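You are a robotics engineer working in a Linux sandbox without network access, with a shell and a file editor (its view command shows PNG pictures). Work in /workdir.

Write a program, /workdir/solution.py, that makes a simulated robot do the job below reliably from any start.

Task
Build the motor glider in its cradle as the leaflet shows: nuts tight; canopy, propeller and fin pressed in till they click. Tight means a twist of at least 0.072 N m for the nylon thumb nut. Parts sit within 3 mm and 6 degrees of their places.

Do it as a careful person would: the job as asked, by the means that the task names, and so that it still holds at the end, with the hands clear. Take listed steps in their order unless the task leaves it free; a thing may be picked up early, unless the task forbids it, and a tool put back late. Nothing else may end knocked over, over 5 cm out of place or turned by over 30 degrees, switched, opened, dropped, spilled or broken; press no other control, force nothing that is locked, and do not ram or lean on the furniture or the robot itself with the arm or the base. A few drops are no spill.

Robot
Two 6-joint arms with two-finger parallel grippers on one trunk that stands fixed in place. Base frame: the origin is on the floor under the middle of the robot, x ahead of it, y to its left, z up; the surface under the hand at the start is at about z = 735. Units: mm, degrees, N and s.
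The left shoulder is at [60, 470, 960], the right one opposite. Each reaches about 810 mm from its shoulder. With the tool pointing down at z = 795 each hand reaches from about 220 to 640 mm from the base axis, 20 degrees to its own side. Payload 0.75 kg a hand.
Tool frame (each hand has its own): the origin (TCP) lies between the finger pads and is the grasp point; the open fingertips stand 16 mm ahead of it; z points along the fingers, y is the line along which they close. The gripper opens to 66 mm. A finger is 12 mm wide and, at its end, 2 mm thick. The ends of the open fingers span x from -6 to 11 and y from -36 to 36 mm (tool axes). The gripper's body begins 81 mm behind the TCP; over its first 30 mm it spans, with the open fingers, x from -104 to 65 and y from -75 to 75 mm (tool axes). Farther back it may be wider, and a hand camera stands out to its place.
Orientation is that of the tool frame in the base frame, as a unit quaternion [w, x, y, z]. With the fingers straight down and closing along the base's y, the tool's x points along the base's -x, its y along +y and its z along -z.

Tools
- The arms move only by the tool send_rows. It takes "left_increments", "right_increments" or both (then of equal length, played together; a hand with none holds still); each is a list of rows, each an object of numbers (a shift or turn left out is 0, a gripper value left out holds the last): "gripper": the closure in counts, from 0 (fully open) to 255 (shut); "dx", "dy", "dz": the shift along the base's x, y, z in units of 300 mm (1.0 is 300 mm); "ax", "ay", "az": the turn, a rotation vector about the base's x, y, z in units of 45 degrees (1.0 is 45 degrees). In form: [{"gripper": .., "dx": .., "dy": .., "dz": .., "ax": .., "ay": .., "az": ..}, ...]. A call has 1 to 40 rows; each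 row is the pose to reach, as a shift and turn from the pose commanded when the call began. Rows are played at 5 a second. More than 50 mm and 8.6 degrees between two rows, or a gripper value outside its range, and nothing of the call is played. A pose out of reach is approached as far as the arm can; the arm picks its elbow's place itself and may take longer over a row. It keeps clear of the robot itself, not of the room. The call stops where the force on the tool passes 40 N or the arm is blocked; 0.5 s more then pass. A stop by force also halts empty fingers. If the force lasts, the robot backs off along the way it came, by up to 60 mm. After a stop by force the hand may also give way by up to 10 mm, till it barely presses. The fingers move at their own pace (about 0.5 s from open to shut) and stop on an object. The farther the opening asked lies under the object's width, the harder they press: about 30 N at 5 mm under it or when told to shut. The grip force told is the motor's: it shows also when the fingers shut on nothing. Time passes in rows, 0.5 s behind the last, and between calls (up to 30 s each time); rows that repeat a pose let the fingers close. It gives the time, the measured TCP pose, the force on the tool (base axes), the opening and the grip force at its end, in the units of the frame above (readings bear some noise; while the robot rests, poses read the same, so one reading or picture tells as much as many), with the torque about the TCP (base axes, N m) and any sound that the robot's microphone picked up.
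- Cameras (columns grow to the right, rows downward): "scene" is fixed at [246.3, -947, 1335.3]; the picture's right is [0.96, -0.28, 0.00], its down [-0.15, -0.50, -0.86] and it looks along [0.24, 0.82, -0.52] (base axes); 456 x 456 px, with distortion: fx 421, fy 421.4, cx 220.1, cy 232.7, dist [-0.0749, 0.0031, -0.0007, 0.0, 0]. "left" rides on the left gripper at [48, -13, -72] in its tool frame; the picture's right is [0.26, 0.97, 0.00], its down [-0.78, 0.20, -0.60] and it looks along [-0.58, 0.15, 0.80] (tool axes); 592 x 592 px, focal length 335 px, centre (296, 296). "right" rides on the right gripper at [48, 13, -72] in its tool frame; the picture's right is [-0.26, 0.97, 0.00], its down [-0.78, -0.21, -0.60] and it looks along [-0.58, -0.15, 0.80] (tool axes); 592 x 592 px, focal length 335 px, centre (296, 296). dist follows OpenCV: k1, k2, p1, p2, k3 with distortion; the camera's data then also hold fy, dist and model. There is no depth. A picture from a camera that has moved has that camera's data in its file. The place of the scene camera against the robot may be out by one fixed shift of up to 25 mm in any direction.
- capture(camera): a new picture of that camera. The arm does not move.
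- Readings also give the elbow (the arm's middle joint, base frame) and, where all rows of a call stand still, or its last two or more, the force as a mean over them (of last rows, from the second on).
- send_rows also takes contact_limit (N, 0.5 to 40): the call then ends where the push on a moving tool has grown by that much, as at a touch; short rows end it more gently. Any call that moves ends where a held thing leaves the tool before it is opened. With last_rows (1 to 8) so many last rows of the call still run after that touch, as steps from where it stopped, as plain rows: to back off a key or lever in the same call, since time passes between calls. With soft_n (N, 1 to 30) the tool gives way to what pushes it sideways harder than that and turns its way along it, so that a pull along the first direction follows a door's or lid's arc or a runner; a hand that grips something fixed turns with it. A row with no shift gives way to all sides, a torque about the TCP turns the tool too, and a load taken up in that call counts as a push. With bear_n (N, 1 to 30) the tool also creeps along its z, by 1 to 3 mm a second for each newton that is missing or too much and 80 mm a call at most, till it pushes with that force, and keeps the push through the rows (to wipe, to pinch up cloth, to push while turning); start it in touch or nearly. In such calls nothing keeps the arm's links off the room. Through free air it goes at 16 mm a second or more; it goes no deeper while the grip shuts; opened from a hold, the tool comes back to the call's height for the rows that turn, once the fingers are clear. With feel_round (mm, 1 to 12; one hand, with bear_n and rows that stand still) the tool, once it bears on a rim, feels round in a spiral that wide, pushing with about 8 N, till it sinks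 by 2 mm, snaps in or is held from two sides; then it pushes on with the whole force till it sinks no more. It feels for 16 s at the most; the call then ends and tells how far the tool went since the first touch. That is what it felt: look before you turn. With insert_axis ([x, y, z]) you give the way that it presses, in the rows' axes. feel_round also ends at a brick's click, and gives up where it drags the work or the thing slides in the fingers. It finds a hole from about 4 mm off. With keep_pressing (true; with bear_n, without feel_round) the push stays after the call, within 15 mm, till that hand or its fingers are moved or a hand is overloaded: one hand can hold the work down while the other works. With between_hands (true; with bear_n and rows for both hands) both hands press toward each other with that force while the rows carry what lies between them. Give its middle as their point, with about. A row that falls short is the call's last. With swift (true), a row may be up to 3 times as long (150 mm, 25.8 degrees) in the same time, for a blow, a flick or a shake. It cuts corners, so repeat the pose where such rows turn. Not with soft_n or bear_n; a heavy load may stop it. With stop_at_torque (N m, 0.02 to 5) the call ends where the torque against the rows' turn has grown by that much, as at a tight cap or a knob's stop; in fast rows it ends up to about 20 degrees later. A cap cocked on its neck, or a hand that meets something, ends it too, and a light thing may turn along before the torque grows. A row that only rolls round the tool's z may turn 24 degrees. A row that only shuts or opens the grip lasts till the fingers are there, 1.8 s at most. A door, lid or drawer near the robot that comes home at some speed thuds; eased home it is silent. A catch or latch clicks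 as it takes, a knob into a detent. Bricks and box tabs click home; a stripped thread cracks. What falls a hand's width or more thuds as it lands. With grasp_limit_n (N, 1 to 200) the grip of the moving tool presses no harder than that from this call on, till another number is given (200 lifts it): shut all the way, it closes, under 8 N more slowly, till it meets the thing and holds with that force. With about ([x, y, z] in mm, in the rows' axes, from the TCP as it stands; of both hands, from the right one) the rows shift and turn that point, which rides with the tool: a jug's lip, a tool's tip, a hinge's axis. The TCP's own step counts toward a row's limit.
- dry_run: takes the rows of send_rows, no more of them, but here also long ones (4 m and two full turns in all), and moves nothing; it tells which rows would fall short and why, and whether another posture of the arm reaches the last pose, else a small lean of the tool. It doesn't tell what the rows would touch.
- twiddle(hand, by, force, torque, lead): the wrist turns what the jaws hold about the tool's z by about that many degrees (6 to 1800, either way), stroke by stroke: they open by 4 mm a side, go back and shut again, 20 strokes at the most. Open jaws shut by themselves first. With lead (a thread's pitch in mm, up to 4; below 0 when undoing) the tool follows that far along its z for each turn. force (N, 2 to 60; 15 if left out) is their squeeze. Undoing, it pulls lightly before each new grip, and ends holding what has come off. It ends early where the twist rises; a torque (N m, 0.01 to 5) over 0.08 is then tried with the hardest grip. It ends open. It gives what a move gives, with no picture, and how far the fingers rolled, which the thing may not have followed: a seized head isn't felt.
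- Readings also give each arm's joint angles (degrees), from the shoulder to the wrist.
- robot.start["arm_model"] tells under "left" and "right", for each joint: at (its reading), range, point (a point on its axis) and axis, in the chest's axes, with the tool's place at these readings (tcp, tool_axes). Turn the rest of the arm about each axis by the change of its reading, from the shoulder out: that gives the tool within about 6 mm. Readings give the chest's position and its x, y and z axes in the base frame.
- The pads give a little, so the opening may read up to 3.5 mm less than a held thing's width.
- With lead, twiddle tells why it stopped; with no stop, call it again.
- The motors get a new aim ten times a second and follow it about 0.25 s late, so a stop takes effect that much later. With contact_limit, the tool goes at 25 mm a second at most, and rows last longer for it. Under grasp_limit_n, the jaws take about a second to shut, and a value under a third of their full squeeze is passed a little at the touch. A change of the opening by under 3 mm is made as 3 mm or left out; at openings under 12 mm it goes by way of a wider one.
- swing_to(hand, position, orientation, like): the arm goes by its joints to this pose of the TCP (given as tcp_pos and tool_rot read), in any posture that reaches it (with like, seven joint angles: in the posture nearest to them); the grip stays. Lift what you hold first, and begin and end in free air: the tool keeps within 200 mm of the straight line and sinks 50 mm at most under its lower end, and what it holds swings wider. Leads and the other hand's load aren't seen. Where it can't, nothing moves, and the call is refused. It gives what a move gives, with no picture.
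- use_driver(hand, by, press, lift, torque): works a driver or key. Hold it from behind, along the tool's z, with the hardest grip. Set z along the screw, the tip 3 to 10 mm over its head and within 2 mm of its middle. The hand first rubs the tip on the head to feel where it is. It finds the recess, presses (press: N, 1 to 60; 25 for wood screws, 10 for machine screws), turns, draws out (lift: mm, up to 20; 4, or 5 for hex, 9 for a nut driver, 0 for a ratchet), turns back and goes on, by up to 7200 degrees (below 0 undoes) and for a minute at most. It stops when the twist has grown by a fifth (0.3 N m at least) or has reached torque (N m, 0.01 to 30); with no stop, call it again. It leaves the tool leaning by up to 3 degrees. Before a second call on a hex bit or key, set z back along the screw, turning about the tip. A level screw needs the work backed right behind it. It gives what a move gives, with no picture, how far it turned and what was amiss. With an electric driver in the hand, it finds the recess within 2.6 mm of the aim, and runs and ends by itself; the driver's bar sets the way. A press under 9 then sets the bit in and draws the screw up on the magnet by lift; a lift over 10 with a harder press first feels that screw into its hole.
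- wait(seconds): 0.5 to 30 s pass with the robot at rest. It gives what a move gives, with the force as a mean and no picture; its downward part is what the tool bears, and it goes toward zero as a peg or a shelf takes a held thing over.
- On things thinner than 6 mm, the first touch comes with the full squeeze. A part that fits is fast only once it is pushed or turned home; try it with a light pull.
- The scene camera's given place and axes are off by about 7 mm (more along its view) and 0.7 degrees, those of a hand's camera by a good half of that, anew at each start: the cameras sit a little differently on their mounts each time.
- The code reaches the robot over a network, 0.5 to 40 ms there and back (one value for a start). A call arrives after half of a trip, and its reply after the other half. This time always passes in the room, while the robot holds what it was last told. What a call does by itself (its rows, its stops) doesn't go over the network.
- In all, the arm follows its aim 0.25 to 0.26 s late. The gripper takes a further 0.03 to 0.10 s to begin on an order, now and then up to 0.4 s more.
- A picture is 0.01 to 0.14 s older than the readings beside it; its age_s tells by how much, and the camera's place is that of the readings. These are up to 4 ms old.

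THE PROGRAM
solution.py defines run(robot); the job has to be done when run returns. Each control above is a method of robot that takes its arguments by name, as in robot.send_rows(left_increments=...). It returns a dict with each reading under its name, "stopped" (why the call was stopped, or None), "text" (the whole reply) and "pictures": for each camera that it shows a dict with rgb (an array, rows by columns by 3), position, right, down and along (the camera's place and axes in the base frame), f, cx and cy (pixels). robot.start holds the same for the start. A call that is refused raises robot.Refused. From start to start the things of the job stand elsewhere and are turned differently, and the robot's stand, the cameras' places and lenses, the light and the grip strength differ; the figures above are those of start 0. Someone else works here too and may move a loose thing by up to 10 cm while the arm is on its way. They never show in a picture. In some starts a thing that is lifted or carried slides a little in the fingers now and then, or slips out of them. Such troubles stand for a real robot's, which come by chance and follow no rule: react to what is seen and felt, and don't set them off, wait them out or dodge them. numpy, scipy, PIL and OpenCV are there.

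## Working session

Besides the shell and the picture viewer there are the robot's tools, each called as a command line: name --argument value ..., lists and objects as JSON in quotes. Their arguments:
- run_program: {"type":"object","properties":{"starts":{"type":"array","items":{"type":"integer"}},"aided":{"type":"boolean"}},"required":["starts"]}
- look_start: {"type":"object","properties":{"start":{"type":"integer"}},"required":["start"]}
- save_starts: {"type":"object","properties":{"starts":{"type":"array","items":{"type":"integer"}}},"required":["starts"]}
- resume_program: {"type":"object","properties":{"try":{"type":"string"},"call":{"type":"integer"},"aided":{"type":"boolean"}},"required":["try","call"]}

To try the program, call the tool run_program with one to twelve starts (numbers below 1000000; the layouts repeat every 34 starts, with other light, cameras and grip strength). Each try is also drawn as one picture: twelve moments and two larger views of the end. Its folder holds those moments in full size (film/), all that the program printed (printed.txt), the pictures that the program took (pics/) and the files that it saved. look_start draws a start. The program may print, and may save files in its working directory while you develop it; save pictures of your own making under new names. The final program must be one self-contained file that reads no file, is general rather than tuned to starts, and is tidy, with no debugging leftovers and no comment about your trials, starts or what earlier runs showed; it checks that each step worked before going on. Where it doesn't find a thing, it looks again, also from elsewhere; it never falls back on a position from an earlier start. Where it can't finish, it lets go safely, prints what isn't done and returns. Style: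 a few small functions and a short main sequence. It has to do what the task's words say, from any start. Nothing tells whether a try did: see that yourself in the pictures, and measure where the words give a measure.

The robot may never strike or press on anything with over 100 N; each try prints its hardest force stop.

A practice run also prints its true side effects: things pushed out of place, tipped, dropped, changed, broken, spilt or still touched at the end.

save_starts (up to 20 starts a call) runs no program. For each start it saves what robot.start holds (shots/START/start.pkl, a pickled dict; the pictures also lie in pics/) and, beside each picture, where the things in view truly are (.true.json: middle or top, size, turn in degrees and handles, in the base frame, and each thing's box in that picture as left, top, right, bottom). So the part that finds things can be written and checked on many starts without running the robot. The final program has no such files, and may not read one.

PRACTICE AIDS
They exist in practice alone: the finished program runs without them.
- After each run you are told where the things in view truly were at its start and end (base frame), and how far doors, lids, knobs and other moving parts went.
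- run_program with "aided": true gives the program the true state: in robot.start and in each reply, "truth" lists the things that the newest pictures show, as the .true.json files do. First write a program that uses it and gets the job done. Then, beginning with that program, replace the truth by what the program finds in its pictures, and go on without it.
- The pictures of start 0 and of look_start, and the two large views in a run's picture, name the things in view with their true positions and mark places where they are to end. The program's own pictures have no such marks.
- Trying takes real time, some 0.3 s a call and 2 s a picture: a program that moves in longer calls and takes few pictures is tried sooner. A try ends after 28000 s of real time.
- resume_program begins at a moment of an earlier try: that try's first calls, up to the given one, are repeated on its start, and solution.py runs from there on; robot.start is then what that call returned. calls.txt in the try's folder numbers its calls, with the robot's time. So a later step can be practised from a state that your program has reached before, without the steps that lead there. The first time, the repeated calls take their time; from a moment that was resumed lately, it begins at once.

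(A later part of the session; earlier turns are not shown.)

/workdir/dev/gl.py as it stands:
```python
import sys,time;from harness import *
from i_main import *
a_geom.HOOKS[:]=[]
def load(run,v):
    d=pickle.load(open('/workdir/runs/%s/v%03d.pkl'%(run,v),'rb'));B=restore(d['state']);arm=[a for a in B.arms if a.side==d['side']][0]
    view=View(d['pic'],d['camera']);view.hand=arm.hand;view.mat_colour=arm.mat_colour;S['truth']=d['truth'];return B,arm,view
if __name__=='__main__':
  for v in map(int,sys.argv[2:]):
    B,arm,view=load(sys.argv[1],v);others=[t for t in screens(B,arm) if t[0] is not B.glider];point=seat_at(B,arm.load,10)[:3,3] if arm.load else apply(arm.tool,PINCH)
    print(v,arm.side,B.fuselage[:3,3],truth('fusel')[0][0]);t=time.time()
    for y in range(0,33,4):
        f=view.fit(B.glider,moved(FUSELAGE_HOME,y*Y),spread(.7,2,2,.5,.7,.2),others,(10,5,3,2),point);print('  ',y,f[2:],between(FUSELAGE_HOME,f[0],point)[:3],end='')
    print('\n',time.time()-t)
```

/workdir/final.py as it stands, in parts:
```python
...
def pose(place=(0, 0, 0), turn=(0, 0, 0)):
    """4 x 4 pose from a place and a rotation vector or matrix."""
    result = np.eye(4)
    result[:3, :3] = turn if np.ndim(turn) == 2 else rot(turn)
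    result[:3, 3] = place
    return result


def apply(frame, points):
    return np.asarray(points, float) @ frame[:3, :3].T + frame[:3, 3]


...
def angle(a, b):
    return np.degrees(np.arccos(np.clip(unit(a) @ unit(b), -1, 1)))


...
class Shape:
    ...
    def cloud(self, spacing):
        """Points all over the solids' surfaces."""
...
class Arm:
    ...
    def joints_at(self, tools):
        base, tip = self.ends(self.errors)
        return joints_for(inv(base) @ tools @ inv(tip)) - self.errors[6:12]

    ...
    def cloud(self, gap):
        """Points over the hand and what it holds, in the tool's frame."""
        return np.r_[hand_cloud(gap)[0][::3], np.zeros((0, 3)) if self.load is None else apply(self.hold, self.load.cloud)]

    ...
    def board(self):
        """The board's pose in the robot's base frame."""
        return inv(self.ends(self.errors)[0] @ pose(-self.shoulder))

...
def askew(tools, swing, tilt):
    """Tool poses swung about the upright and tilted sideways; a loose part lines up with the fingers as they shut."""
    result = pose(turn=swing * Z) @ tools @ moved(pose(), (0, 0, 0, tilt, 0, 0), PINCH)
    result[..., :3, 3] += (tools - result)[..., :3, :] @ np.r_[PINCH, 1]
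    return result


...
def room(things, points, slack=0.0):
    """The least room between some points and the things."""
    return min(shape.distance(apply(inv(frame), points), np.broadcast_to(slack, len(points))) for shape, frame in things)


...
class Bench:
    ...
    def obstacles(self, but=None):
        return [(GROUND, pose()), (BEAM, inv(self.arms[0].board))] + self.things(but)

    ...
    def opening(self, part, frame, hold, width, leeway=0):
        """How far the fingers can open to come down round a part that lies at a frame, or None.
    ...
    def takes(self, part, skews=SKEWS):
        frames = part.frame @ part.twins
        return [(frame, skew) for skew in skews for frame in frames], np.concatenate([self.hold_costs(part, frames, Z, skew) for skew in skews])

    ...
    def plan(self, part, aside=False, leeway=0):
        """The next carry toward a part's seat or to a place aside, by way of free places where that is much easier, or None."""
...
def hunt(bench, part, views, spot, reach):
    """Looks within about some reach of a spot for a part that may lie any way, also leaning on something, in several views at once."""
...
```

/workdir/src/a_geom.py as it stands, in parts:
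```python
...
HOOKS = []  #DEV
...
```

View /workdir/pics/m.png

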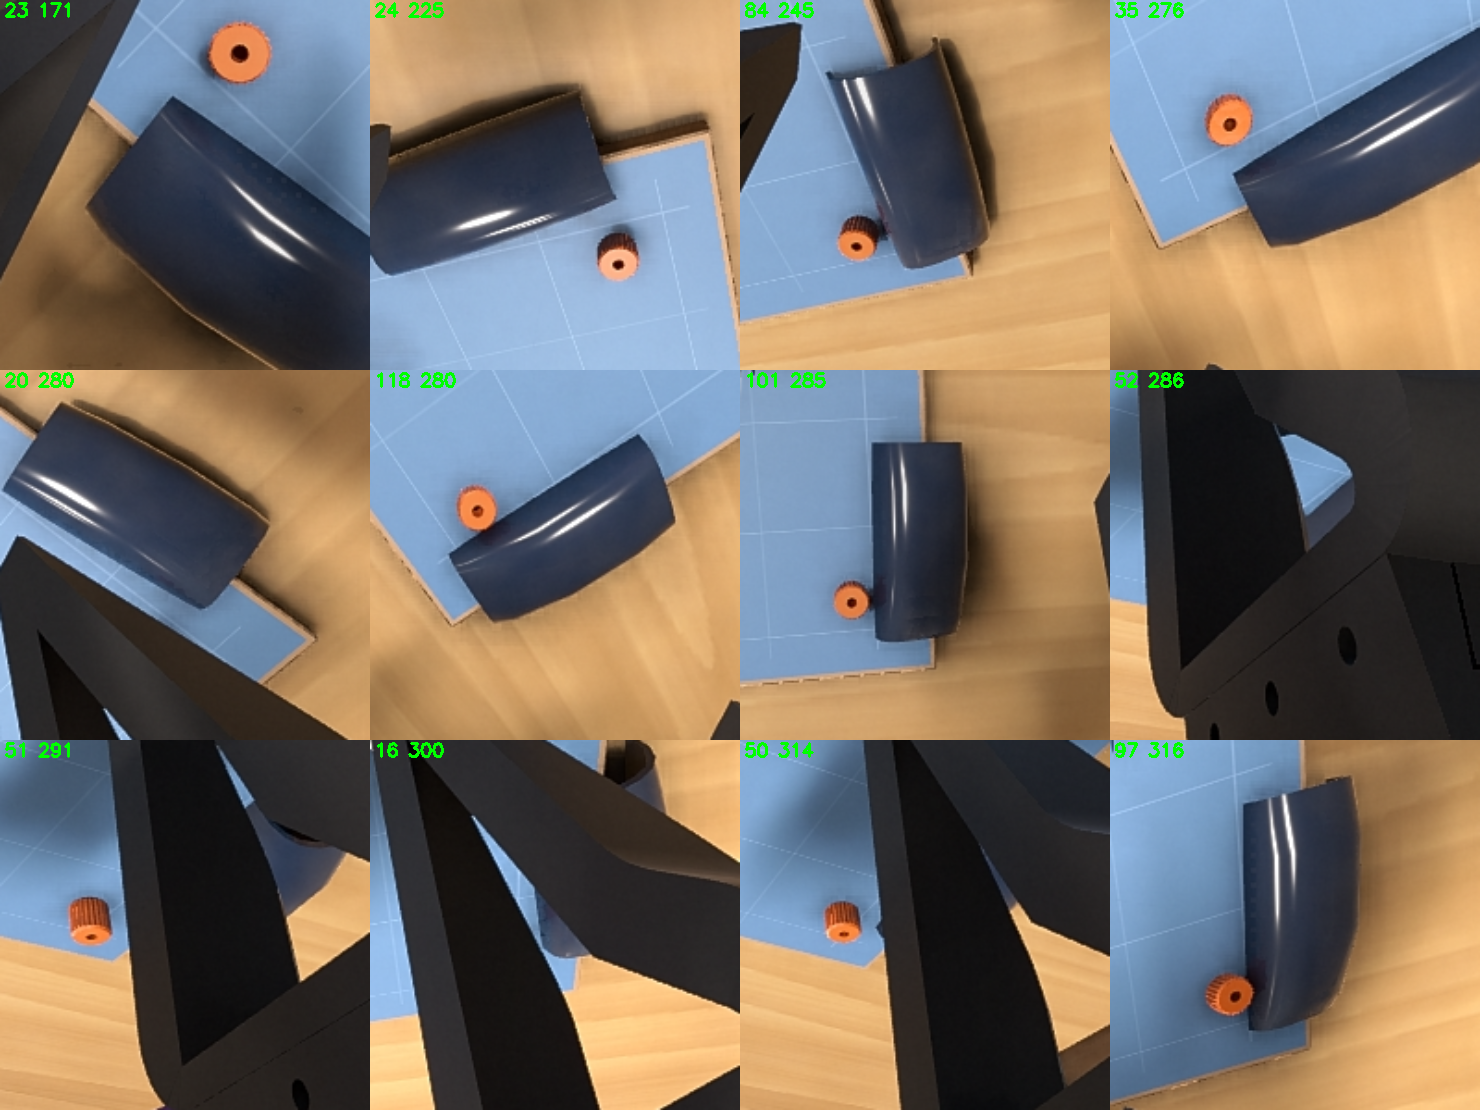

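```bash
cd /workdir/dev; cat > t25.py <<'EOF'
from gl import *
B,arm,view=load('059_start310',157)
for p in B.parts[-2:]: print(p.frame is None, p.lost_at)
p=B.parts[-1];p.frame=pose((382.48,308.59,-12))
L=B.arms[0];print('board',L.board[:3,3], L.errors[:12])
st,c=B.takes(p)
print('finite',np.isfinite(c).sum(),c.min())
idx=np.argsort(c,None)[:6]
for s,a,g in zip(*np.unravel_index(idx,c.shape)):
    f,sk=st[s];take=inv(f)@askew(f@p.grips[g],*sk);t=f@take
    print(s,a,g,c[s,a,g],sk,angle(t[:3,2],-Z),L.joints_at(t),[B.opening(p,f,take,p.widths[g],l) for l in (0,2.5,5)])
t0=time.time();print(B.plan(p,False),B.plan(p,True),time.time()-t0)
for x in (330,345,355,365,375):
    p.frame=pose((x,308.59,-12));r=B.plan(p,False);print(x,r and (r.grip,r.last,angle((r.start@r.take)[:3,2],-Z),r.end[:3,3]))
EOF
python t25.py
```

```text
False None
True [382.48 308.59 -12.  ]
board [418.01 -12.9  749.63] [97.31  9.13 -2.02 -0.21  0.38  0.72  0.62 -0.39 -0.3  -4.6  -2.17 -0.4 ]
finite 0 inf
0 0 0 inf (0, 0) 135.0 [ -17.26  109.57   11.53  173.37   79.15 -165.44] [None, None, None]
0 0 1 inf (0, 0) 135.0 [-17.18 109.73  11.53 173.4   79.55  14.46] [None, None, None]
0 0 2 inf (0, 0) 130.0 [ -17.59  109.08   11.53  171.79   73.88 -164.7 ] [None, None, None]
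0 0 3 inf (0, 0) 130.0 [-17.52 109.3   11.53 171.83  74.35  15.19] [None, None, None]
0 0 4 inf (0, 0) 125.00000000000001 [ -17.9   108.43   11.53  170.06   68.5  -163.75] [None, None, None]
0 0 5 inf (0, 0) 125.00000000000001 [-17.84 108.72  11.53 170.12  69.03  16.12] [None, None, None]
None None 0.5543568134307861
330 (np.int64(73), np.True_, np.float64(45.0), array([14.77,  7.07, 89.45]))
345 None
355 None
365 None
375 None
```

```bash
cd /workdir/dev; cat > t26.py <<'EOF'
from gl import *
run='059_start301'
a_geom.HOOKS[:]=[]
for last,spot in ((24,(109,446,12)),(35,(109,446,12)),(101,(130,440,12))):
    first=11 if last<50 else 81
    B,arm,view=load(run,last+1);p=B.parts[4];p.frame=None
    views=[load(run,v)[2] for v in range(first,last+1)]
    for shell in (0,1):
        if shell: p.cloud=p.cloud[(np.abs(p.cloud[:,0])>17)|(p.cloud[:,2]>8)]
        a_geom.HOOKS[:]=[lambda *a:print('    ',*map(fmt,a[2:]))] if shell else []
        h=hunt(B,p,views,np.array(spot),15);print(last,shell,h.score,h.sure,h.spot,room(B.obstacles(p),apply(h.frame,p.cloud)))
EOF
python t26.py; grep -E 'hunt canopy' ../runs/059_start301/log.txt | awk '$7>0.58 && $9=="True"' | cut -c1-120 | uniq -w 12 | head -20
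```

```text
24 0 0.0 False [108.21 450.36   5.77] -5.8870212694082635
     0.78 0.64 3 False [108.72 450.18 6.68] [-0.22 0.1 0.97]
     0.78 0.61 2 False [108.85 450.72 6.54] [-0.19 0.09 0.98]
     0.77 0.60 2 False [108.83 450.69 6.48] [-0.19 0.09 0.98]
     0.77 0.64 2 False [108.75 450.76 6.63] [-0.22 0.09 0.97]
     0.75 0.80 4 True [108.74 451.51 6.44] [0.28 0. 0.96]
     0.78 0.62 2 False [108.95 450.57 6.44] [-0.21 0.09 0.97]
24 1 1.1986683909460876 True [110.08 449.46   6.05] -0.738051047622843
35 0 0.0 False [108.79 449.56   5.74] -5.997108572200643
     0.86 0.65 3 False [110.92 451.63 4.98] [-0.2 0.22 0.96]
     0.86 0.73 5 False [108.41 451.15 6.54] [-0.22 0.14 0.96]
     0.85 0.73 5 False [108.4 451.13 6.54] [-0.22 0.14 0.97]
     0.86 0.74 5 False [108.44 451.22 6.48] [-0.24 0.15 0.96]
     0.86 0.72 5 False [108.71 451.26 6.21] [-0.22 0.16 0.96]
     0.85 0.74 5 False [108.28 451.23 6.63] [-0.25 0.14 0.96]
35 1 0.0 False [112.09 449.92   6.54] -9.240888517963562
101 0 0.0 False [135.28 445.43   4.18] -5.982252478537477
     0.81 0.69 5 False [132.57 445.77 5.89] [-0.26 0.13 0.96]
     0.81 0.70 5 False [132.83 445.39 5.65] [-0.21 0.13 0.97]
     0.80 0.70 5 False [133.14 445.23 5.59] [-0.2 0.13 0.97]
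     0.81 0.70 5 False [133.45 444.86 5.67] [-0.17 0.13 0.98]
     0.80 0.70 5 False [133.45 444.89 5.65] [-0.18 0.13 0.98]
     0.81 0.71 4 False [132.85 445.4 5.58] [-0.22 0.13 0.97]
101 1 0.0 False [133.63 445.63   5.11] -5.681352491138547
121 328s v48 hunt canopy 0.49 0.63 3 True [19.27 75.12 13.81] [ 0.51 -0.09 -0.86]
283 680s v104 hunt canopy 0.52 0.59 3 True [12.34 66. 23. ] [0.65 0.05 0.75]
285 686s v105 hunt canopy 0.52 0.59 2 True [21.23 74.24 17.96] [0.16 0.02 0.99]
287 690s v106 hunt canopy 0.52 0.59 2 True [21.23 74.24 17.96] [0.16 0.02 0.99]
289 696s v107 hunt canopy 0.52 0.59 2 True [21.23 74.24 17.96] [0.16 0.02 0.99]
291 700s v108 hunt canopy 0.52 0.59 2 True [21.23 74.24 17.96] [0.16 0.02 0.99]
295 712s v110 hunt canopy 0.52 0.59 2 True [21.23 74.24 17.96] [0.16 0.02 0.99]
297 718s v111 hunt canopy 0.52 0.59 2 True [21.23 74.24 17.96] [0.16 0.02 0.99]
299 723s v112 hunt canopy 0.52 0.59 2 True [21.23 74.24 17.96] [0.16 0.02 0.99]
306 745s v115 hunt canopy 0.51 0.59 1 True [26.18 70.05 11.33] [-0.05 -0. 1. ]
308 750s v116 hunt canopy 0.51 0.59 1 True [26.18 70.05 11.33] [-0.05 -0. 1. ]
311 758s v117 hunt canopy 0.46 0.59 1 True [22.48 70.55 17.35] [ 0.18 -0.05 0.98]
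314 768s v118 hunt canopy 0.46 0.59 1 True [22.48 70.55 17.35] [ 0.18 -0.05 0.98]
316 775s v119 hunt canopy 0.46 0.59 1 True [22.48 70.55 17.35] [ 0.18 -0.05 0.98]
318 780s v120 hunt canopy 0.46 0.59 1 True [22.48 70.55 17.35] [ 0.18 -0.05 0.98]
348 859s v134 hunt canopy 0.29 0.59 2 True [20.37 71. 16.21] [0.19 0.01 0.98]
390 989s v154 hunt canopy 0.55 0.59 3 True [11.09 71.44 25.47] [0.62 0.01 0.79]
392 995s v155 hunt canopy 0.55 0.59 3 True [11.09 71.44 25.47] [0.62 0.01 0.79]
394 1000s v156 hunt canopy 0.55 0.59 3 True [11.09 71.44 25.47] [0.62 0.01 0.79]
396 1006s v157 hunt canopy 0.54 0.61 4 True [13.96 67.31 23.74] [0.53 0.09 0.84]
```

```bash
cd /workdir; ls; wc -l src/*; grep -n "can_lie" -r src; cat dev/t26.py
```

```text
dev
final.py
pics
runs
shots
solution.py
src
src_bak1
src_bak10
src_bak11
src_bak12
src_bak13
src_bak14
src_bak2
src_bak3
src_bak4
src_bak5
src_bak6
src_bak7
src_bak8
src_bak9
start0
   224 src/a_geom.py
   109 src/b_model.py
   282 src/c_view.py
   293 src/d_arm.py
   149 src/e_kit.py
   223 src/f_plan.py
   545 src/g_find.py
   524 src/h_job.py
   208 src/i_main.py
  2557 total
src/g_find.py:187:def can_lie(bench, part, frame):
src/g_find.py:263:        fair = match > -0.02 and can_lie(bench, part, frame)
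from gl import *
run='059_start301'
a_geom.HOOKS[:]=[]
for last,spot in ((24,(109,446,12)),(35,(109,446,12)),(101,(130,440,12))):
    first=11 if last<50 else 81
    B,arm,view=load(run,last+1);p=B.parts[4];p.frame=None
    views=[load(run,v)[2] for v in range(first,last+1)]
    for shell in (0,1):
        if shell: p.cloud=p.cloud[(np.abs(p.cloud[:,0])>17)|(p.cloud[:,2]>8)]
        a_geom.HOOKS[:]=[lambda *a:print('    ',*map(fmt,a[2:]))] if shell else []
        h=hunt(B,p,views,np.array(spot),15);print(last,shell,h.score,h.sure,h.spot,room(B.obstacles(p),apply(h.frame,p.cloud)))
```

```bash
cd /workdir; cat src/g_find.py
```

```text
from f_plan import *  #DEV


# ---------------------------------------------------------------- finding and measuring

CELLS = corners(np.arange(-225, 351, 25), np.arange(-550, 551, 25), [3])
SPACE = corners(np.arange(-230, 291, 8), np.arange(-520, 521, 8), (-4, 4, 12, 24, 38, 54, 70, 80, 92, 104))
OPEN_HAND = fingers(66)
SQUARES = 49.5 * np.array([0 * X, X, -X, Y, -Y])
Hint = collections.namedtuple('Hint', 'score frame sure part spot')


def screens(bench, arm, but=None):
    """What may hide a part from an arm's camera."""
    held = [] if arm.load in (None, but) else [(arm.load.shape, arm.tool @ arm.hold)]
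    return bench.things(but) + [arm.hand] + held


def looking_at(arm, target, distance, azimuth, elevation):
    """The tool's pose with its camera that far from a target, looking down on it."""
    turn = rot(azimuth * Z) @ rot((elevation + 127) * Y)
    return pose(target - distance * rot(azimuth * Z) @ rot(elevation * Y) @ X - turn @ arm.mount[:3, 3], turn)


def find_bearings(bench, arm, count):
    """Looks at the board from several sides until the arm knows where it stands, and on which of the grid's squares."""
    side, landmarks, votes = np.array([1, 1 if arm.side == 'left' else -1, 1]), bench.landmarks(), []
    for target, azimuth, elevation, gap in 2 * [((-20, 120, 0), -45, 60, 66), ((0, 300, 0), 15, 70, 30), ((20, 330, 0), -10, 50, 66),
                                                ((-60, 40, 0), -60, 70, 66), ((-80, 250, 0), -25, 75, 66)]:
        bench.travel(arm, looking_at(arm, side * target, 300, side[1] * azimuth, elevation), gap)
        picture = arm.capture()
        if len(arm.finger_views) < 5 or not arm.mounted:
            arm.find_fingers(picture)
        view = arm.look(picture, landmarks)
        if arm.located:
            votes.append([view.fit(landmarks, pose(shift), spread(1, 1, 0.1, 0.1, 0.1, 0.1), [arm.hand], (4, 2))[2] for shift in SQUARES])
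            note('squares', votes[-1])  #DEV
        if len(votes) >= count:
            best, second = np.argsort(np.sum(votes, 0))[:-3:-1]
            if best == 0 and np.sum(votes, 0)[best] > np.sum(votes, 0)[second] + 30:
                return
            if best != 0:
                arm.board_moved(SQUARES[best], 0.1)
                votes = []
    raise Trouble('the board is not found')


def wake(bench):
    """Calibrates both arms on the board, and notes where it stands."""
    for arm in bench.arms:
        for gap in (30, 66):
            arm.grip(gap)
            picture = arm.capture()
            arm.find_fingers(picture)
        arm.look(picture, bench.landmarks())
    for arm in bench.arms:
        find_bearings(bench, arm, 3)
    bench.board_home = bench.board_place()


def in_sight(bench, view, tool, points):
    """Which points a hand's camera would see past the fingers, the stands and the glider."""
    pixels, away = view.project(points), norm(points - view.camera[:3, 3], axis=1)
    seen = view.inside(pixels, 35) & (away < 420)
    for shape, frame in bench.things()[:2] + [(OPEN_HAND, tool)]:
        seen[seen] = view.depths(pixels[seen], shape, frame).min(0) > away[seen] - 12
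    return seen


def outlooks(bench):
    """Poses from which a hand can look round, each with the cells that its camera has in plain sight."""
    result = []
    for arm, waist, far, lean, roll in itertools.product(bench.arms, range(-60, 61, 15), range(300, 651, 70), (-30, -10, 10), (-60, 0, 60)):
        tool = arm.ends(arm.errors)[0] @ pose(turn=waist * Z) @ pose((far, 0, -20), (180 - lean) * Y) @ pose(turn=roll * Z)
        if -170 < tool[0, 3] < 230 and abs(tool[1, 3]) < 470 and strain(arm.joints_at(tool)) < 2:
            result.append((arm, tool, in_sight(bench, View.planned(tool @ arm.mount), tool, CELLS)))
    return result


def overhang(points):
    """How far points lie beyond the board's edge."""
    return (np.abs(points[..., :2]) - BOARD_HALF).max(-1)


def propped(part, frame):
    """A part that lies level across the board's edge, tipped over it until it meets the table."""
    middle, points = apply(frame, part.shape.middle), apply(frame, part.shape.points)
    axis = np.argmax(np.abs(middle[:2]) - BOARD_HALF)
    out = np.sign(middle[axis]) * np.eye(3)[axis]
    beyond = (points[points[:, 2] < 3] @ out).max() - BOARD_HALF[axis]
    return moved(frame, np.r_[0, 0, 0, np.degrees(np.arcsin(BOARD_THICKNESS / max(beyond, 19))) * np.cross(Z, out)], BOARD_HALF[axis] * out)


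def ways_to_lie(bench, part, view, pixel):
    """Groups of frames in which a part could rest behind a pixel: on the board, the table, their edge or something else."""
    away = min(view.depths(pixel[None], *thing).min() for thing in bench.things(part)[1:])
    tops = [(view.camera[:3, 3] + away * view.rays(pixel[None])[0])[2]] if away < np.inf else []
    for level, rest in itertools.product([0, -BOARD_THICKNESS / 2, -BOARD_THICKNESS] + tops, part.rests):
        middle = view.on_level(pixel, level + apply(rest, part.shape.middle)[2])[0]
        frames = [pose((*middle[:2], level), turn * Z) @ rest for turn in range(0, 360, 15)]
        inmost = [overhang(apply(frame, part.shape.points)).min() for frame in frames]
        if level == -BOARD_THICKNESS:
            yield [frame for frame, reach in zip(frames, inmost) if reach > -6]
        elif level == -BOARD_THICKNESS / 2:
            frames = [propped(part, pose(-level * Z) @ frame) for frame, reach in zip(frames, inmost) if reach < 0 and overhang(middle) > -4]
            yield [frame for frame in frames if apply(frame, part.shape.points)[:, 2].min() < 1 - BOARD_THICKNESS]
        elif overhang(middle) < 5:
            yield frames


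def housed(part, frame):
    """Whether a part is in its holder, in which it may lean."""
    return part.home is not None and norm((frame - part.home)[:3, 3]) < 12 and frame[2, 2] > 0.9


def play(part, frame):
    """How far a resting part may be from where it is thought to be."""
    if housed(part, frame):
        return spread(3, 4, 1, 3, 5, 8)
    flat = min(angle(frame[2, :3], rest[2, :3]) for rest in part.rests) < 2 and apply(frame, part.shape.points)[:, 2].min() < 1.5
    return spread(4, 4, 0.2, 0.3, 0.3, 8) if flat else spread(4, 4, 1, 3, 3, 8)


def likelihood(part, frame):
    """A bonus for standing upright, or for having toppled away from the board."""
    middle = apply(frame, part.shape.middle)
    outward = unit(np.sign(middle[:2]) * np.maximum(np.abs(middle[:2]) - BOARD_HALF + 30, 0))
    steady = frame[2, 2] > 0.999 and overhang(middle) < -8
    return 0.04 * frame[2, 2] + 0.03 * frame[:2, 2] @ outward + (0.05 if part.upset else 0.15) * steady


def sightings(bench, arm, view, part):
    """The patches of a view that have a part's colour and about its size, each with where it lies."""
    tones, body, others = view.tones(), part.shape.solids[0], screens(bench, arm, part)
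    hidden, sides, pulled = view.cover(others), np.ptp(body.points, axis=0), bench.board_home[0] - bench.board_distance()
    built_in = [(other.shape, bench.fuselage @ other.seat) for other in bench.parts if other.done]
    blocked = view.cover([thing for thing in others + built_in if thing[0].solids[0].tint not in (None, PALE)]) if part.vivid else hidden
    for hull in view.patches(tones @ np.array(body.tint, 'f4'), blocked, 17 if part.name == 'servo' else 3):
        patch = Patch(hull, hidden)
        spot, colour = view.on_level(patch.centre, 8)[0], np.median(tones[tuple((np.argwhere(patch.mask) + patch.corner[::-1]).T)], 0)
        area = patch.mask.sum() * (apply(inv(view.camera), spot)[2] / view.focal) ** 2 / sides.prod()
        on_table = overhang(spot) < 12 or (-185 < spot[0] - pulled < 310 and abs(spot[1]) < 600)
        if on_table and 0.25 / sides.max() < area < 3 * norm(1 / sides) and has_hue(colour, part.colour):
            yield patch, spot


def recognise(bench, arm, view, part, patch, earlier=()):
    """How well a patch is explained by a part, in this view and earlier ones; the best frame for it; and whether that is certain."""
    body, others, found = part.shape.solids[0], screens(bench, arm, part), [(0, None, False)]

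    def aligned(frame):
        for _ in range(2):
            overlap, _, off = patch.match(view.project(apply(frame, body.points)))
            frame = pose(np.subtract(*view.on_level(patch.centre - [off, 0 * off], apply(frame, body.middle)[2]))) @ frame
        return overlap + likelihood(part, frame), frame

    tries = [entry for frames in ways_to_lie(bench, part, view, patch.centre)
             for entry in sorted(map(aligned, frames), key=lambda entry: -entry[0])[:4 // len(part.twins) or 1]]
    for _, guess in [entry for entry in sorted(tries, key=lambda entry: -entry[0])[:20] if entry[0] > 0.6]:
        middle = apply(guess, part.shape.middle)
        frame, _, agree, expected = view.fit(part.shape, guess, play(part, guess), others, (6, 3, 2), middle)
        overlap, shown, _ = patch.match(view.project(apply(frame, body.points)))
        if overlap > 0.6 and agree > max(9, 0.4 * expected) and room(bench.obstacles(part), apply(frame, part.cloud)) > -4:
            checks = [other.fit(part.shape, frame, spread(0.4, 0.4, 0.1, 0.1, 0.1, 0.5), bench.things(part) + [other.hand], (3, 2), middle)[2:]
                      for other in earlier if other.inside(other.project(middle), 0) and angle(middle - other.camera[:3, 3], middle - view.camera[:3, 3]) > 10]
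            agreed, checked = np.sum([(0, 0)] + checks, 0)
            share, near = (agree + agreed) / (expected + checked + 5), norm(middle - view.camera[:3, 3]) < 150 + 2 * body.radius
            sure = shown > 0.75 and overlap > 0.65 and (agree > 0.7 * expected and near and not part.upset or share > 0.65 and agreed > 15)
            note('try', part.name, middle, frame[2, :3], overlap, shown, agree, expected, agreed, checked)  #DEV
            found.append((0.5 * overlap + share + likelihood(part, frame), frame, sure))
    return max(found, key=lambda entry: entry[0])


def evidence(bench, view, colour):
    """A map of a view: 1 where it shows a colour, -1 where it doesn't, and 0 where a known thing would show it anyway."""
    things = bench.things()
    if (colour, len(things)) not in view.evidence:
        known = [(part.coats, bench.fuselage @ part.seat if part.done else part.frame) for part in bench.parts if part.frame is not None]
        points = [apply(frame, coat[colour][:, :3]) for coat, frame in known + [(FUSELAGE_COATS, bench.fuselage)] if colour in coat]
        own = view.splat(np.vstack(points + [np.zeros((0, 3))]))
        shown = np.where(has_hue(view.tones(), colour), ~view.cover(things[:1]), -1)
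        view.evidence[colour, len(things)] = np.pad((shown * ~own)[6:-6, 6:-6], 6).astype('i1')
        view.backdrop = view.distances(things + [view.hand]).astype('f4')
    return view.evidence[colour, len(things)].astype('f4')


def can_lie(bench, part, frame):
    """Whether a part would rest on something at a frame, and not in it; over the deck it may reach into a pocket or cover things."""
    least = -14 if apply(frame, part.shape.middle)[2] > DECK - 1 else -4
    return least < room(bench.obstacles(part), apply(frame, part.cloud)) < 5


def ground_level(points):
    return np.where(overhang(points) > 0, -BOARD_THICKNESS, 0)


def colour_search(bench, part, views, places, guesses):
    """Tosses a part about at some places, and improves the best throws by chance until it covers its colours in the views.

    Gives those frames and the guesses, each with its rating.
    """
    random, centred, half = np.random.default_rng(len(views)), pose(-part.shape.middle), part.shape.high - part.shape.middle
    outline, levers = apply(centred, part.shape.points[::1 + len(part.shape.points) // 30]), np.sqrt(half @ half - half ** 2)
    layers = [(view, evidence(bench, view, colour), apply(centred, points[:60, :3]), points[:60, 3:])
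              for view in views for colour, points in part.coats.items()]

    def rate(frames, images):
        ends = apply_all(frames, outline)
        total = -np.maximum(ground_level(ends) - ends[..., 2], 0).max(1) / 40
        for (view, _, points, normals), image in zip(layers, images):
            sights = np.einsum('ij,ijk->ik', unit(frames[:, :3, 3] - view.camera[:3, 3]), frames[:, :3, :3])
            total += (view.lookup(image, apply_all(frames, points)) * np.abs(sights @ normals.T)).mean(1) * 2 / len(layers)
        return total

    count = 4000
    frames = poses(np.zeros(3), random.normal(0, 15, (count, 3))) @ poses(np.zeros(3), random.uniform(0, 360, (count, 1)) * Z)
    frames[:, :3, :3] = frames[:, :3, :3] @ random.choice(part.rests + 2 * part.rests[:1], count)[:, :3, :3]
    frames[:, :3, 3] = random.choice(places, count) - np.einsum('ijk,ik->ij', frames[:, :3, :3], random.choice(layers[0][2], count))
    for scale, kept in ((5, 60), (3, 30), (2, 12), (1, 6)):
        scale *= 0.6 + norm(half) / 80
        images = [cv2.GaussianBlur(layer[1], (0, 0), scale) for layer in layers]
        frames = frames[np.argsort(-rate(frames, images))[:kept]]
        for _ in range(10):
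            steps = random.normal(0, 2 * scale, (16 * kept, 6)) * random.uniform(0, 1, (16 * kept, 6)) ** 2
            steps[::16] = 0
            tries = np.repeat(frames, 16, 0) @ poses(steps[:, :3], np.degrees(steps[:, 3:] / levers))
            frames = tries[16 * np.arange(kept) + rate(tries, images).reshape(kept, 16).argmax(1)]
    frames = np.array([*frames, *(guess @ inv(centred) for guess in guesses)])
    return zip(rate(frames, images), frames @ centred)


def seat_near(bench, part, place):
    """The middle of a part in its seat if that is about under a place, else None."""
    middle = apply(bench.fuselage @ part.seat, part.shape.middle)
    return middle if place is not None and norm((place - middle)[:2]) < 45 else None


def wedged(bench, part):
    """Frames in which a part may stick in its seat: straight at some depth, or with one edge up."""
    seat, (width, length, _) = bench.fuselage @ part.seat, part.shape.high - part.shape.low
    tilts = [np.degrees(np.arcsin(np.clip(share * part.depth / side, -0.85, 0.85))) * axis
             for share in (-2, -1, 1, 2) for axis, side in ((X, length), (Y, width))]
    steps = [np.r_[share * (part.depth + part.thread) * part.way, 0, 0, 0] for share in (0, 0.5, 1)]
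    return [moved(seat, step, apply(seat, part.shape.middle)) for step in steps + [np.r_[0.4 * part.depth * part.way, tilt] for tilt in tilts]]


def hunt(bench, part, views, spot, reach):
    """Looks within about some reach of a spot for a part that may lie any way, also leaning on something, in several views at once."""
    seen = np.array([view.lookup(cv2.blur(evidence(bench, view, next(iter(part.coats))), (5, 5)), SPACE) for view in views])
    best = np.argsort(norm(SPACE - spot, axis=1) / reach - seen.sum(0) / np.sqrt(np.abs(seen).sum(0) + 1))[:int(len(part.cloud) ** 0.5)]
    views = [views[index] for index in np.argsort(-np.maximum(seen[:, best], 0).sum(1))[:5]]
< truncated lines 252-282 >
...ure.frame, part.shape.middle)) < 12]
            part.frame = max(same, key=lambda hint: hint.score + 0.05 * (hint is sure)).frame
            note('spotted', part.name, sure.score, apply(part.frame, part.shape.middle), part.frame[2, :3])  #DEV
        else:
            passed.add(part.name)


def vantage(bench, part, spot, earlier):
    """An arm and a pose for a close look at a spot, from another side than the earlier views."""
    radius, choices = part.shape.solids[0].radius, []
    around = np.r_[ring(min(radius, 50) + 6, *spot, 8), 4 * [spot]]
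    for arm, azimuth, elevation, more in itertools.product(bench.free(), range(-120, 121, 30), (45, 58, 72, 86, 100), (0, 50, 110)):
        tool = looking_at(arm, spot, 135 + 2 * min(radius, 80) + more, azimuth, elevation)
        fresh = min([25] + [angle(spot - view.camera[:3, 3], spot - apply(tool, arm.mount[:3, 3])) for view in earlier])
        choices.append((strain(arm.joints_at(tool)) + more / 25 + abs(elevation - 58) / 20 - fresh / 8, arm, tool))
    rated = []
    for cost, arm, tool in sorted(choices, key=lambda choice: choice[0])[:40]:
        if cost < np.inf and room(bench.obstacles(), apply(tool, hand_cloud(66)[0])) > 20 and apply(tool, PINCH)[2] > 50:
            view = View.planned(tool @ arm.mount)
            rated.append((cost + 0.7 * np.sum(~in_sight(bench, view, tool, around)), arm, tool))
    return min(rated, key=lambda choice: choice[0])[1:] if rated else None


def lettering(bench, view, part, frame):
    """How much more print a view shows on the upper half of a box's side than on the lower one."""
    half, eye = part.shape.high, apply(inv(frame), view.camera[:3, 3]) - part.shape.middle
    face = apply(frame, corners([np.sign(eye[0]) * half[0]], np.arange(2.5 - half[1], half[1] - 2.4, 0.4), np.r_[4:9, 11:16] + 0.5))
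    pixels, away = view.project(face), norm(face - view.camera[:3, 3], axis=1)
    seen = view.inside(pixels, 2) & np.all([view.depths(pixels, *thing).min(0) > away for thing in bench.things(part) + [view.hand]], 0)
    if seen.mean() < 0.98 or abs(unit(eye)[0]) < 0.3 or norm(eye) > 400:
        return 0
    shades = np.log(view.colours(pixels.reshape(-1, 10, 2)).sum(2) + 40)
    grain = np.abs(shades - cv2.blur(shades, (1, 9))).mean(0)
    return (grain[5:].mean() - grain[:5].mean()) / (grain.mean() + 0.004)


def read_label(bench, part, views):
    """Finds out which way up a box is, which its outline doesn't tell, from these views and more if need be."""
    for attempt in range(4):
        votes = np.array([sum(lettering(bench, view, part, frame) for view in views) for frame in part.frame @ part.flips])
        note('label', part.name, votes, part.frame[2, :3])  #DEV
        if votes.max() > 0.55 or attempt == 3 or not (place := vantage(bench, part, apply(part.frame, part.shape.middle), views)):
            break
        bench.travel(*place, 66)
        views.append(place[0].look())
        measure(bench, place[0], views[-1], part, part.frame)
    if votes.max() > 0.4:
        frame = part.frame @ part.flips[votes.argmax()]
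        part.frame = pose(np.subtract(*[apply(each, part.shape.points)[:, 2].min() for each in (part.frame, frame)]) * Z) @ frame


def follow_up(bench, part, views, hints, spot):
    """Hunts for a part that isn't seen lying in any plain way: at a spot just looked at, or anywhere once there are views enough."""
    if spot is None and len(views) < (2 if part.upset else 10):
        return
    hints.append(hunt(bench, part, views, *((0 * X if part.lost_at is None else part.lost_at, 400) if spot is None else (spot, 15))))
    if hints[-1].sure:
        part.frame = hints[-1].frame
        note('hunted', part.name, hints[-1].score, hints[-1].spot, part.frame[2, :3])  #DEV


def search(bench, wanted):
    """Looks round until these parts are found, first near where they were last, and takes a close look at whatever may be one."""
    hope, missing = np.where(overhang(CELLS) < 40, 1.0, 0.2), [part for part in wanted if part.frame is None]
    if not missing:
        return
    choices, views, hints, tried, surveys = outlooks(bench), [], [], [], 0
    for part in missing:
        if part.lost_at is not None:
            hope += 20 * (norm((CELLS - part.lost_at)[:, :2], axis=1) < 120)
        if (spot := seat_near(bench, part, part.lost_at)) is not None:
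            hints.append(Hint(2.2, None, False, part, spot))
    while missing := {part.name: part for part in wanted[::-1] if part.frame is None}:
        if len(views) >= 40:
            raise Trouble(f"not found: {', '.join(missing)}")
        lying = bench.things()[2:]
        rated = [(score - 0.6 * sum(name == part.name and norm(spot - old) < 30 for name, old in tried), part.name, spot)
                 for score, _, _, part, spot in hints if part.name in missing and (not lying or room(lying, spot[None]) > 3)]
        score, name, spot = max(rated, key=lambda hint: hint[0], default=(-1, None, None))
        if score > max(1.55 - 0.3 * surveys, 0.72):
            tried.append((name, spot))
            place, sought = vantage(bench, missing[name], spot, views), [missing[name]]
        else:
            hinted = sum(norm(CELLS - spot, axis=1) < 30 for _, _, spot in rated) > 0
            arm, tool, seen = choices.pop(np.argmax([hope * (1 + 5 * hinted) @ seen for _, _, seen in choices]))
            place, sought, spot, hope, surveys = (arm, tool), missing.values(), None, hope * np.where(seen, 0.1, 1), surveys + 1
        if place:
            bench.travel(*place, 66)
            views.append(place[0].look())
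            boxes = [part for part in bench.parts if part.frame is None and len(part.flips) > 1]
            spot_parts(bench, place[0], views[-1], views[:-1], hints)
            for part in sought:
                if part.frame is None:
                    follow_up(bench, part, views, hints, spot)
            for part in boxes:
                if part.frame is not None and not entered(bench, part):
                    read_label(bench, part, views)


def measure(bench, arm, view, part, guess, share=0.52):
    """Refines where a resting part is from a guess; tells whether that share of its outline is seen there."""
    middle, axis = (guess[:3, 3], guess[:3, 1]) if housed(part, guess) else (apply(guess, part.shape.middle), Z)
    others = screens(bench, arm, part)
    fits = [view.fit(part.shape, guess, play(part, guess), others, (12, 6, 3, 2), middle)]
    if quality(fits[0]) < 0.75:
        round_on_top = len(part.twins) > 2 and abs(guess[2, 2]) > 0.9
        turns = [turn * axis for turn in ([0] if round_on_top else range(-16, 17, 4))]
        start = view.seek(part.shape, [moved(guess, np.r_[0, 0, 0, turn], middle) for turn in turns], corners(*2 * [np.arange(-12, 13, 1.5)], [0]))
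        fits.append(view.fit(part.shape, start, play(part, guess), others, (6, 3, 2), middle))
    frame, _, agree, expected = max(fits, key=quality)
    note('measure', part.name, [fit[2:] for fit in fits], between(guess, frame, middle))  #DEV
    if agree > max(15, share * expected):
        part.frame = frame
        return True
    return False


def squashed(arm):
    """The shape of the held part; foam is narrower in the grip."""
    if not arm.load.foam:
        return arm.load.shape
    return arm.load.shape.at(np.diag([*(1 + (min((arm.gap + 1) / arm.width, 1) - 1) * arm.hold[1, :3].round() ** 2), 1]))


def measure_load(bench, arm, view, doubt, turns=((0, 0, 0),)):
    """Refines how a part sits in the fingers, in which it may have made one of some turns; searches farther where it has slipped."""
    tool, part, shape = arm.tool, arm.load, squashed(arm)
    pinch, others = apply(tool, PINCH), screens(bench, arm, part)
    guesses = [tool @ moved(arm.hold, np.r_[0, 0, 0, turn], PINCH) for turn in turns]
    fits = [max((view.fit(shape, guess, turned(doubt, tool), others, (10, 5, 3, 2), pinch) for guess in guesses), key=quality)]
    arm.hold = inv(tool) @ (guesses[0] if len(turns) == 1 else fits[0][0])
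    if quality(fits[0]) < 0.75:
        frames = [tool @ moved(arm.hold, np.r_[0, 0, 0, turn * Y], PINCH) for turn in range(-24, 25, 4)]
        start = view.seek(shape, frames, corners(np.arange(-9, 10, 1.5), [0], np.arange(-6, 10, 1.5)) @ tool[:3, :3].T)
        fits.append(view.fit(shape, start, turned(spread(2, 1, 2, 2, 4, 2), tool), others, (8, 5, 3, 2), pinch))
    frame, _, agree, expected = fits[-1] if quality(fits[-1]) > max(0.69, quality(fits[0]) + 0.15) and fits[-1][2] > fits[0][2] + 22 else fits[0]
    note('load', part.name, [fit[2:] for fit in fits], between(arm.hold, inv(tool) @ frame, PINCH))  #DEV
    if agree > max(12, 0.45 * expected):
        arm.hold = inv(tool) @ frame


def rolled(turn):
    """The fuselage's frame when it has rolled that far in its cradle."""
    return moved(FUSELAGE_HOME, (0, 0, abs(turn) / 10, 0, turn, 0), apply(FUSELAGE_HOME, 54 * Z))


def beside_glider(bench, arm):
    return [thing for thing in screens(bench, arm) if thing[0] is not bench.glider]


def measure_glider(bench, arm, view, point, slid, sunk):
    """Refines where the glider lies, and gives the share of it that is seen.

    It slides along its cradle and gives under a push; where it may have slid far, it may also have rolled.
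    """
    others, shifts = beside_glider(bench, arm), np.arange(-12, 12.1, 0.5)
    guess, doubt = moved(FUSELAGE_HOME, bench.fuselage[1, 3] * Y), spread(0.7, 0.6, sunk, sunk / 4, 0.7, 0.2)

    def oddness(shift):
        return np.minimum((shift / slid) ** 2, 10)

    shift = shifts[np.argmax(view.slide(bench.glider, guess, others, shifts) - oddness(shifts))]
    fits = [view.fit(bench.glider, moved(guess, along * Y), doubt, others, (10, 5, 3, 2), point) for along in {0, shift * (abs(shift) > 1)}]
    grid, groups = corners(np.arange(-3, 3.1), np.arange(-4, 20), np.arange(-2, 2.1)), [[moved(FUSELAGE_HOME, (0, 0, 0, 0, 0, turn)) for turn in (0, -1.5, 1.5)]]
    if slid > 10:
        grid, groups = corners((-2, 0, 2), np.arange(-52, 61), (0, 3, 6)), groups + [[rolled(turn) for turn in (-20, -14, -8, 8, 14, 20)]]
    for frames in groups:
        if max(map(quality, fits)) < 0.65:
            far = view.fit(bench.glider, view.seek(bench.glider, frames, grid), doubt + spread(1, 3, 1, 0.5, 2, 0.5), others, (6, 3, 2), point)
            fits += [far] if quality(far) > max(map(quality, fits)) + 0.15 else []
    frame, _, agree, expected = max(fits, key=lambda fit: fit[2] - oddness(fit[0][1, 3] - guess[1, 3]))
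    note('glider', [fit[2:] for fit in fits], between(FUSELAGE_HOME, frame, point))  #DEV
    if agree > max(20, 0.5 * expected):
        bench.fuselage = frame
    return (agree + 15) / (expected + 15)


def comes_along(bench, arm, shift):
    """Whether the glider is seen to have followed a shift of the hand."""
    view, doubt, pinch = arm.look(), spread(1, 2, 1.5, 2, 3, 2), apply(arm.tool, PINCH)
    stays, follows = [view.fit(bench.glider, pose(step) @ bench.fuselage, doubt, beside_glider(bench, arm), (10, 5, 3, 2), pinch)
                      for step in (0 * shift, shift)]
    note('along', shift, stays[2:], follows[2:], between(bench.fuselage, follows[0], pinch))  #DEV
    return quality(follows) > max(quality(stays) + 0.15, 0.45) and between(bench.fuselage, follows[0], pinch)[:3] @ unit(shift) > 5


def find_board_again(bench, arm):
    """Makes sure with a free hand where the board stands, and passes that on to the other arm if it has moved."""
    bench.fuselage, other = FUSELAGE_HOME, bench.other(arm)
    arm.board_moved(0 * X)
    find_bearings(bench, arm, 1)
    shift = (arm.board - other.board)[:3, 3] * (1, 1, 0)
    if norm(shift) > 20:
        other.board_moved(shift, 0.3)


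def find_glider(bench):
    """Looks for the glider with a free hand, also far from its place."""
    arm = bench.free()[0]
    side = 1 if arm.side == 'left' else -1
    for attempt, (along, azimuth) in enumerate(((30, -45), (-20, -60), (90, -20))):
        target = apply(FUSELAGE_HOME, (0, side * along, DECK))
        bench.travel(arm, looking_at(arm, target, 250, side * azimuth, 62), 66)
        if measure_glider(bench, arm, arm.look(), target, 20, 0.3) > 0.5 and (attempt or abs(bench.fuselage[1, 3]) < 35):
            return
        if attempt == 0:
            find_board_again(bench, arm)
    raise Trouble('the glider is not found')


def measure_seated(bench, arm, part):
    """Measures a part that has been let go at its seat; tells whether it is seen there."""
    view, middle = arm.look(), apply(part.frame, part.shape.middle)
    measure_glider(bench, arm, view, middle, 1.5, 0.3)
    seat, others = bench.fuselage @ part.seat, screens(bench, arm, part)
    guesses = [part.frame] + [pose(height * part.way) @ seat for height in (0, part.depth / 2, part.depth)]
    snug = view.fit(part.shape, seat, spread(0.5, 0.5, 0.4, 1, 1, 1), others, (10, 5, 3, 2), middle)
    loose = max((view.fit(part.shape, guess, spread(2, 2, 2, 5, 5, 5), others, (12, 6, 3, 2), middle) for guess in guesses), key=quality)
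    odds = [quality(fit) - min(norm(apply(fit[0] - part.frame, part.shape.middle)), 10) / 70 for fit in (loose, snug)]
    frame, _, agree, expected = loose if odds[0] > odds[1] + 0.08 else snug
    note('seated', part.name, snug[2:], loose[2:], between(seat, frame, middle))  #DEV
    if agree > max(12, 0.55 * expected):
        part.frame = frame
        return True
    return False


def inspect(bench, part, arm=None):
    """Finds out how a part lies at its seat, from where the arm is or else from other sides."""
    spot, views = apply(part.frame, part.shape.middle), []
    if arm and measure_seated(bench, arm, part):
        return
    for attempt in range(2):
        if place := vantage(bench, part, spot, views):
            bench.travel(*place, 66)
            if measure_seated(bench, place[0], part):
                return
            views.append(View.planned(place[1] @ place[0].mount))
    part.lose(spot, True)
    raise Trouble(f'the {part.name} is not seen in its seat')


def misfit(bench, part):
    """How far a part is out of its seat, beside it and turned from it."""
    if part.frame is None:
        return np.full(3, np.inf)
    seat = bench.fuselage @ part.seat
    miss = min((between(seat, part.frame @ twin, apply(seat, part.shape.middle)) for twin in part.twins), key=lambda miss: norm(miss[3:]))
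    out = miss[:3] @ part.way
    return np.array([out, norm(miss[:3] - out * part.way), norm(miss[3:5] if len(part.twins) > 2 else miss[3:])])


def entered(bench, part):
    """Whether a part is at least part way in its seat."""
    limits = (part.thread + part.depth - 3, 5.5, 30) if part.thread else (max(part.depth - 3, 2), 2.5, 8)
    return part.fast or np.all(misfit(bench, part) < limits)


def is_flush(bench, part):
    return bool(np.all(misfit(bench, part) < ((1.5, 5.5, 30) if part.thread else (1.5, 2.2, 5))))


def is_home(bench, part):
    return part.clicked if part.clicks else is_flush(bench, part)
```

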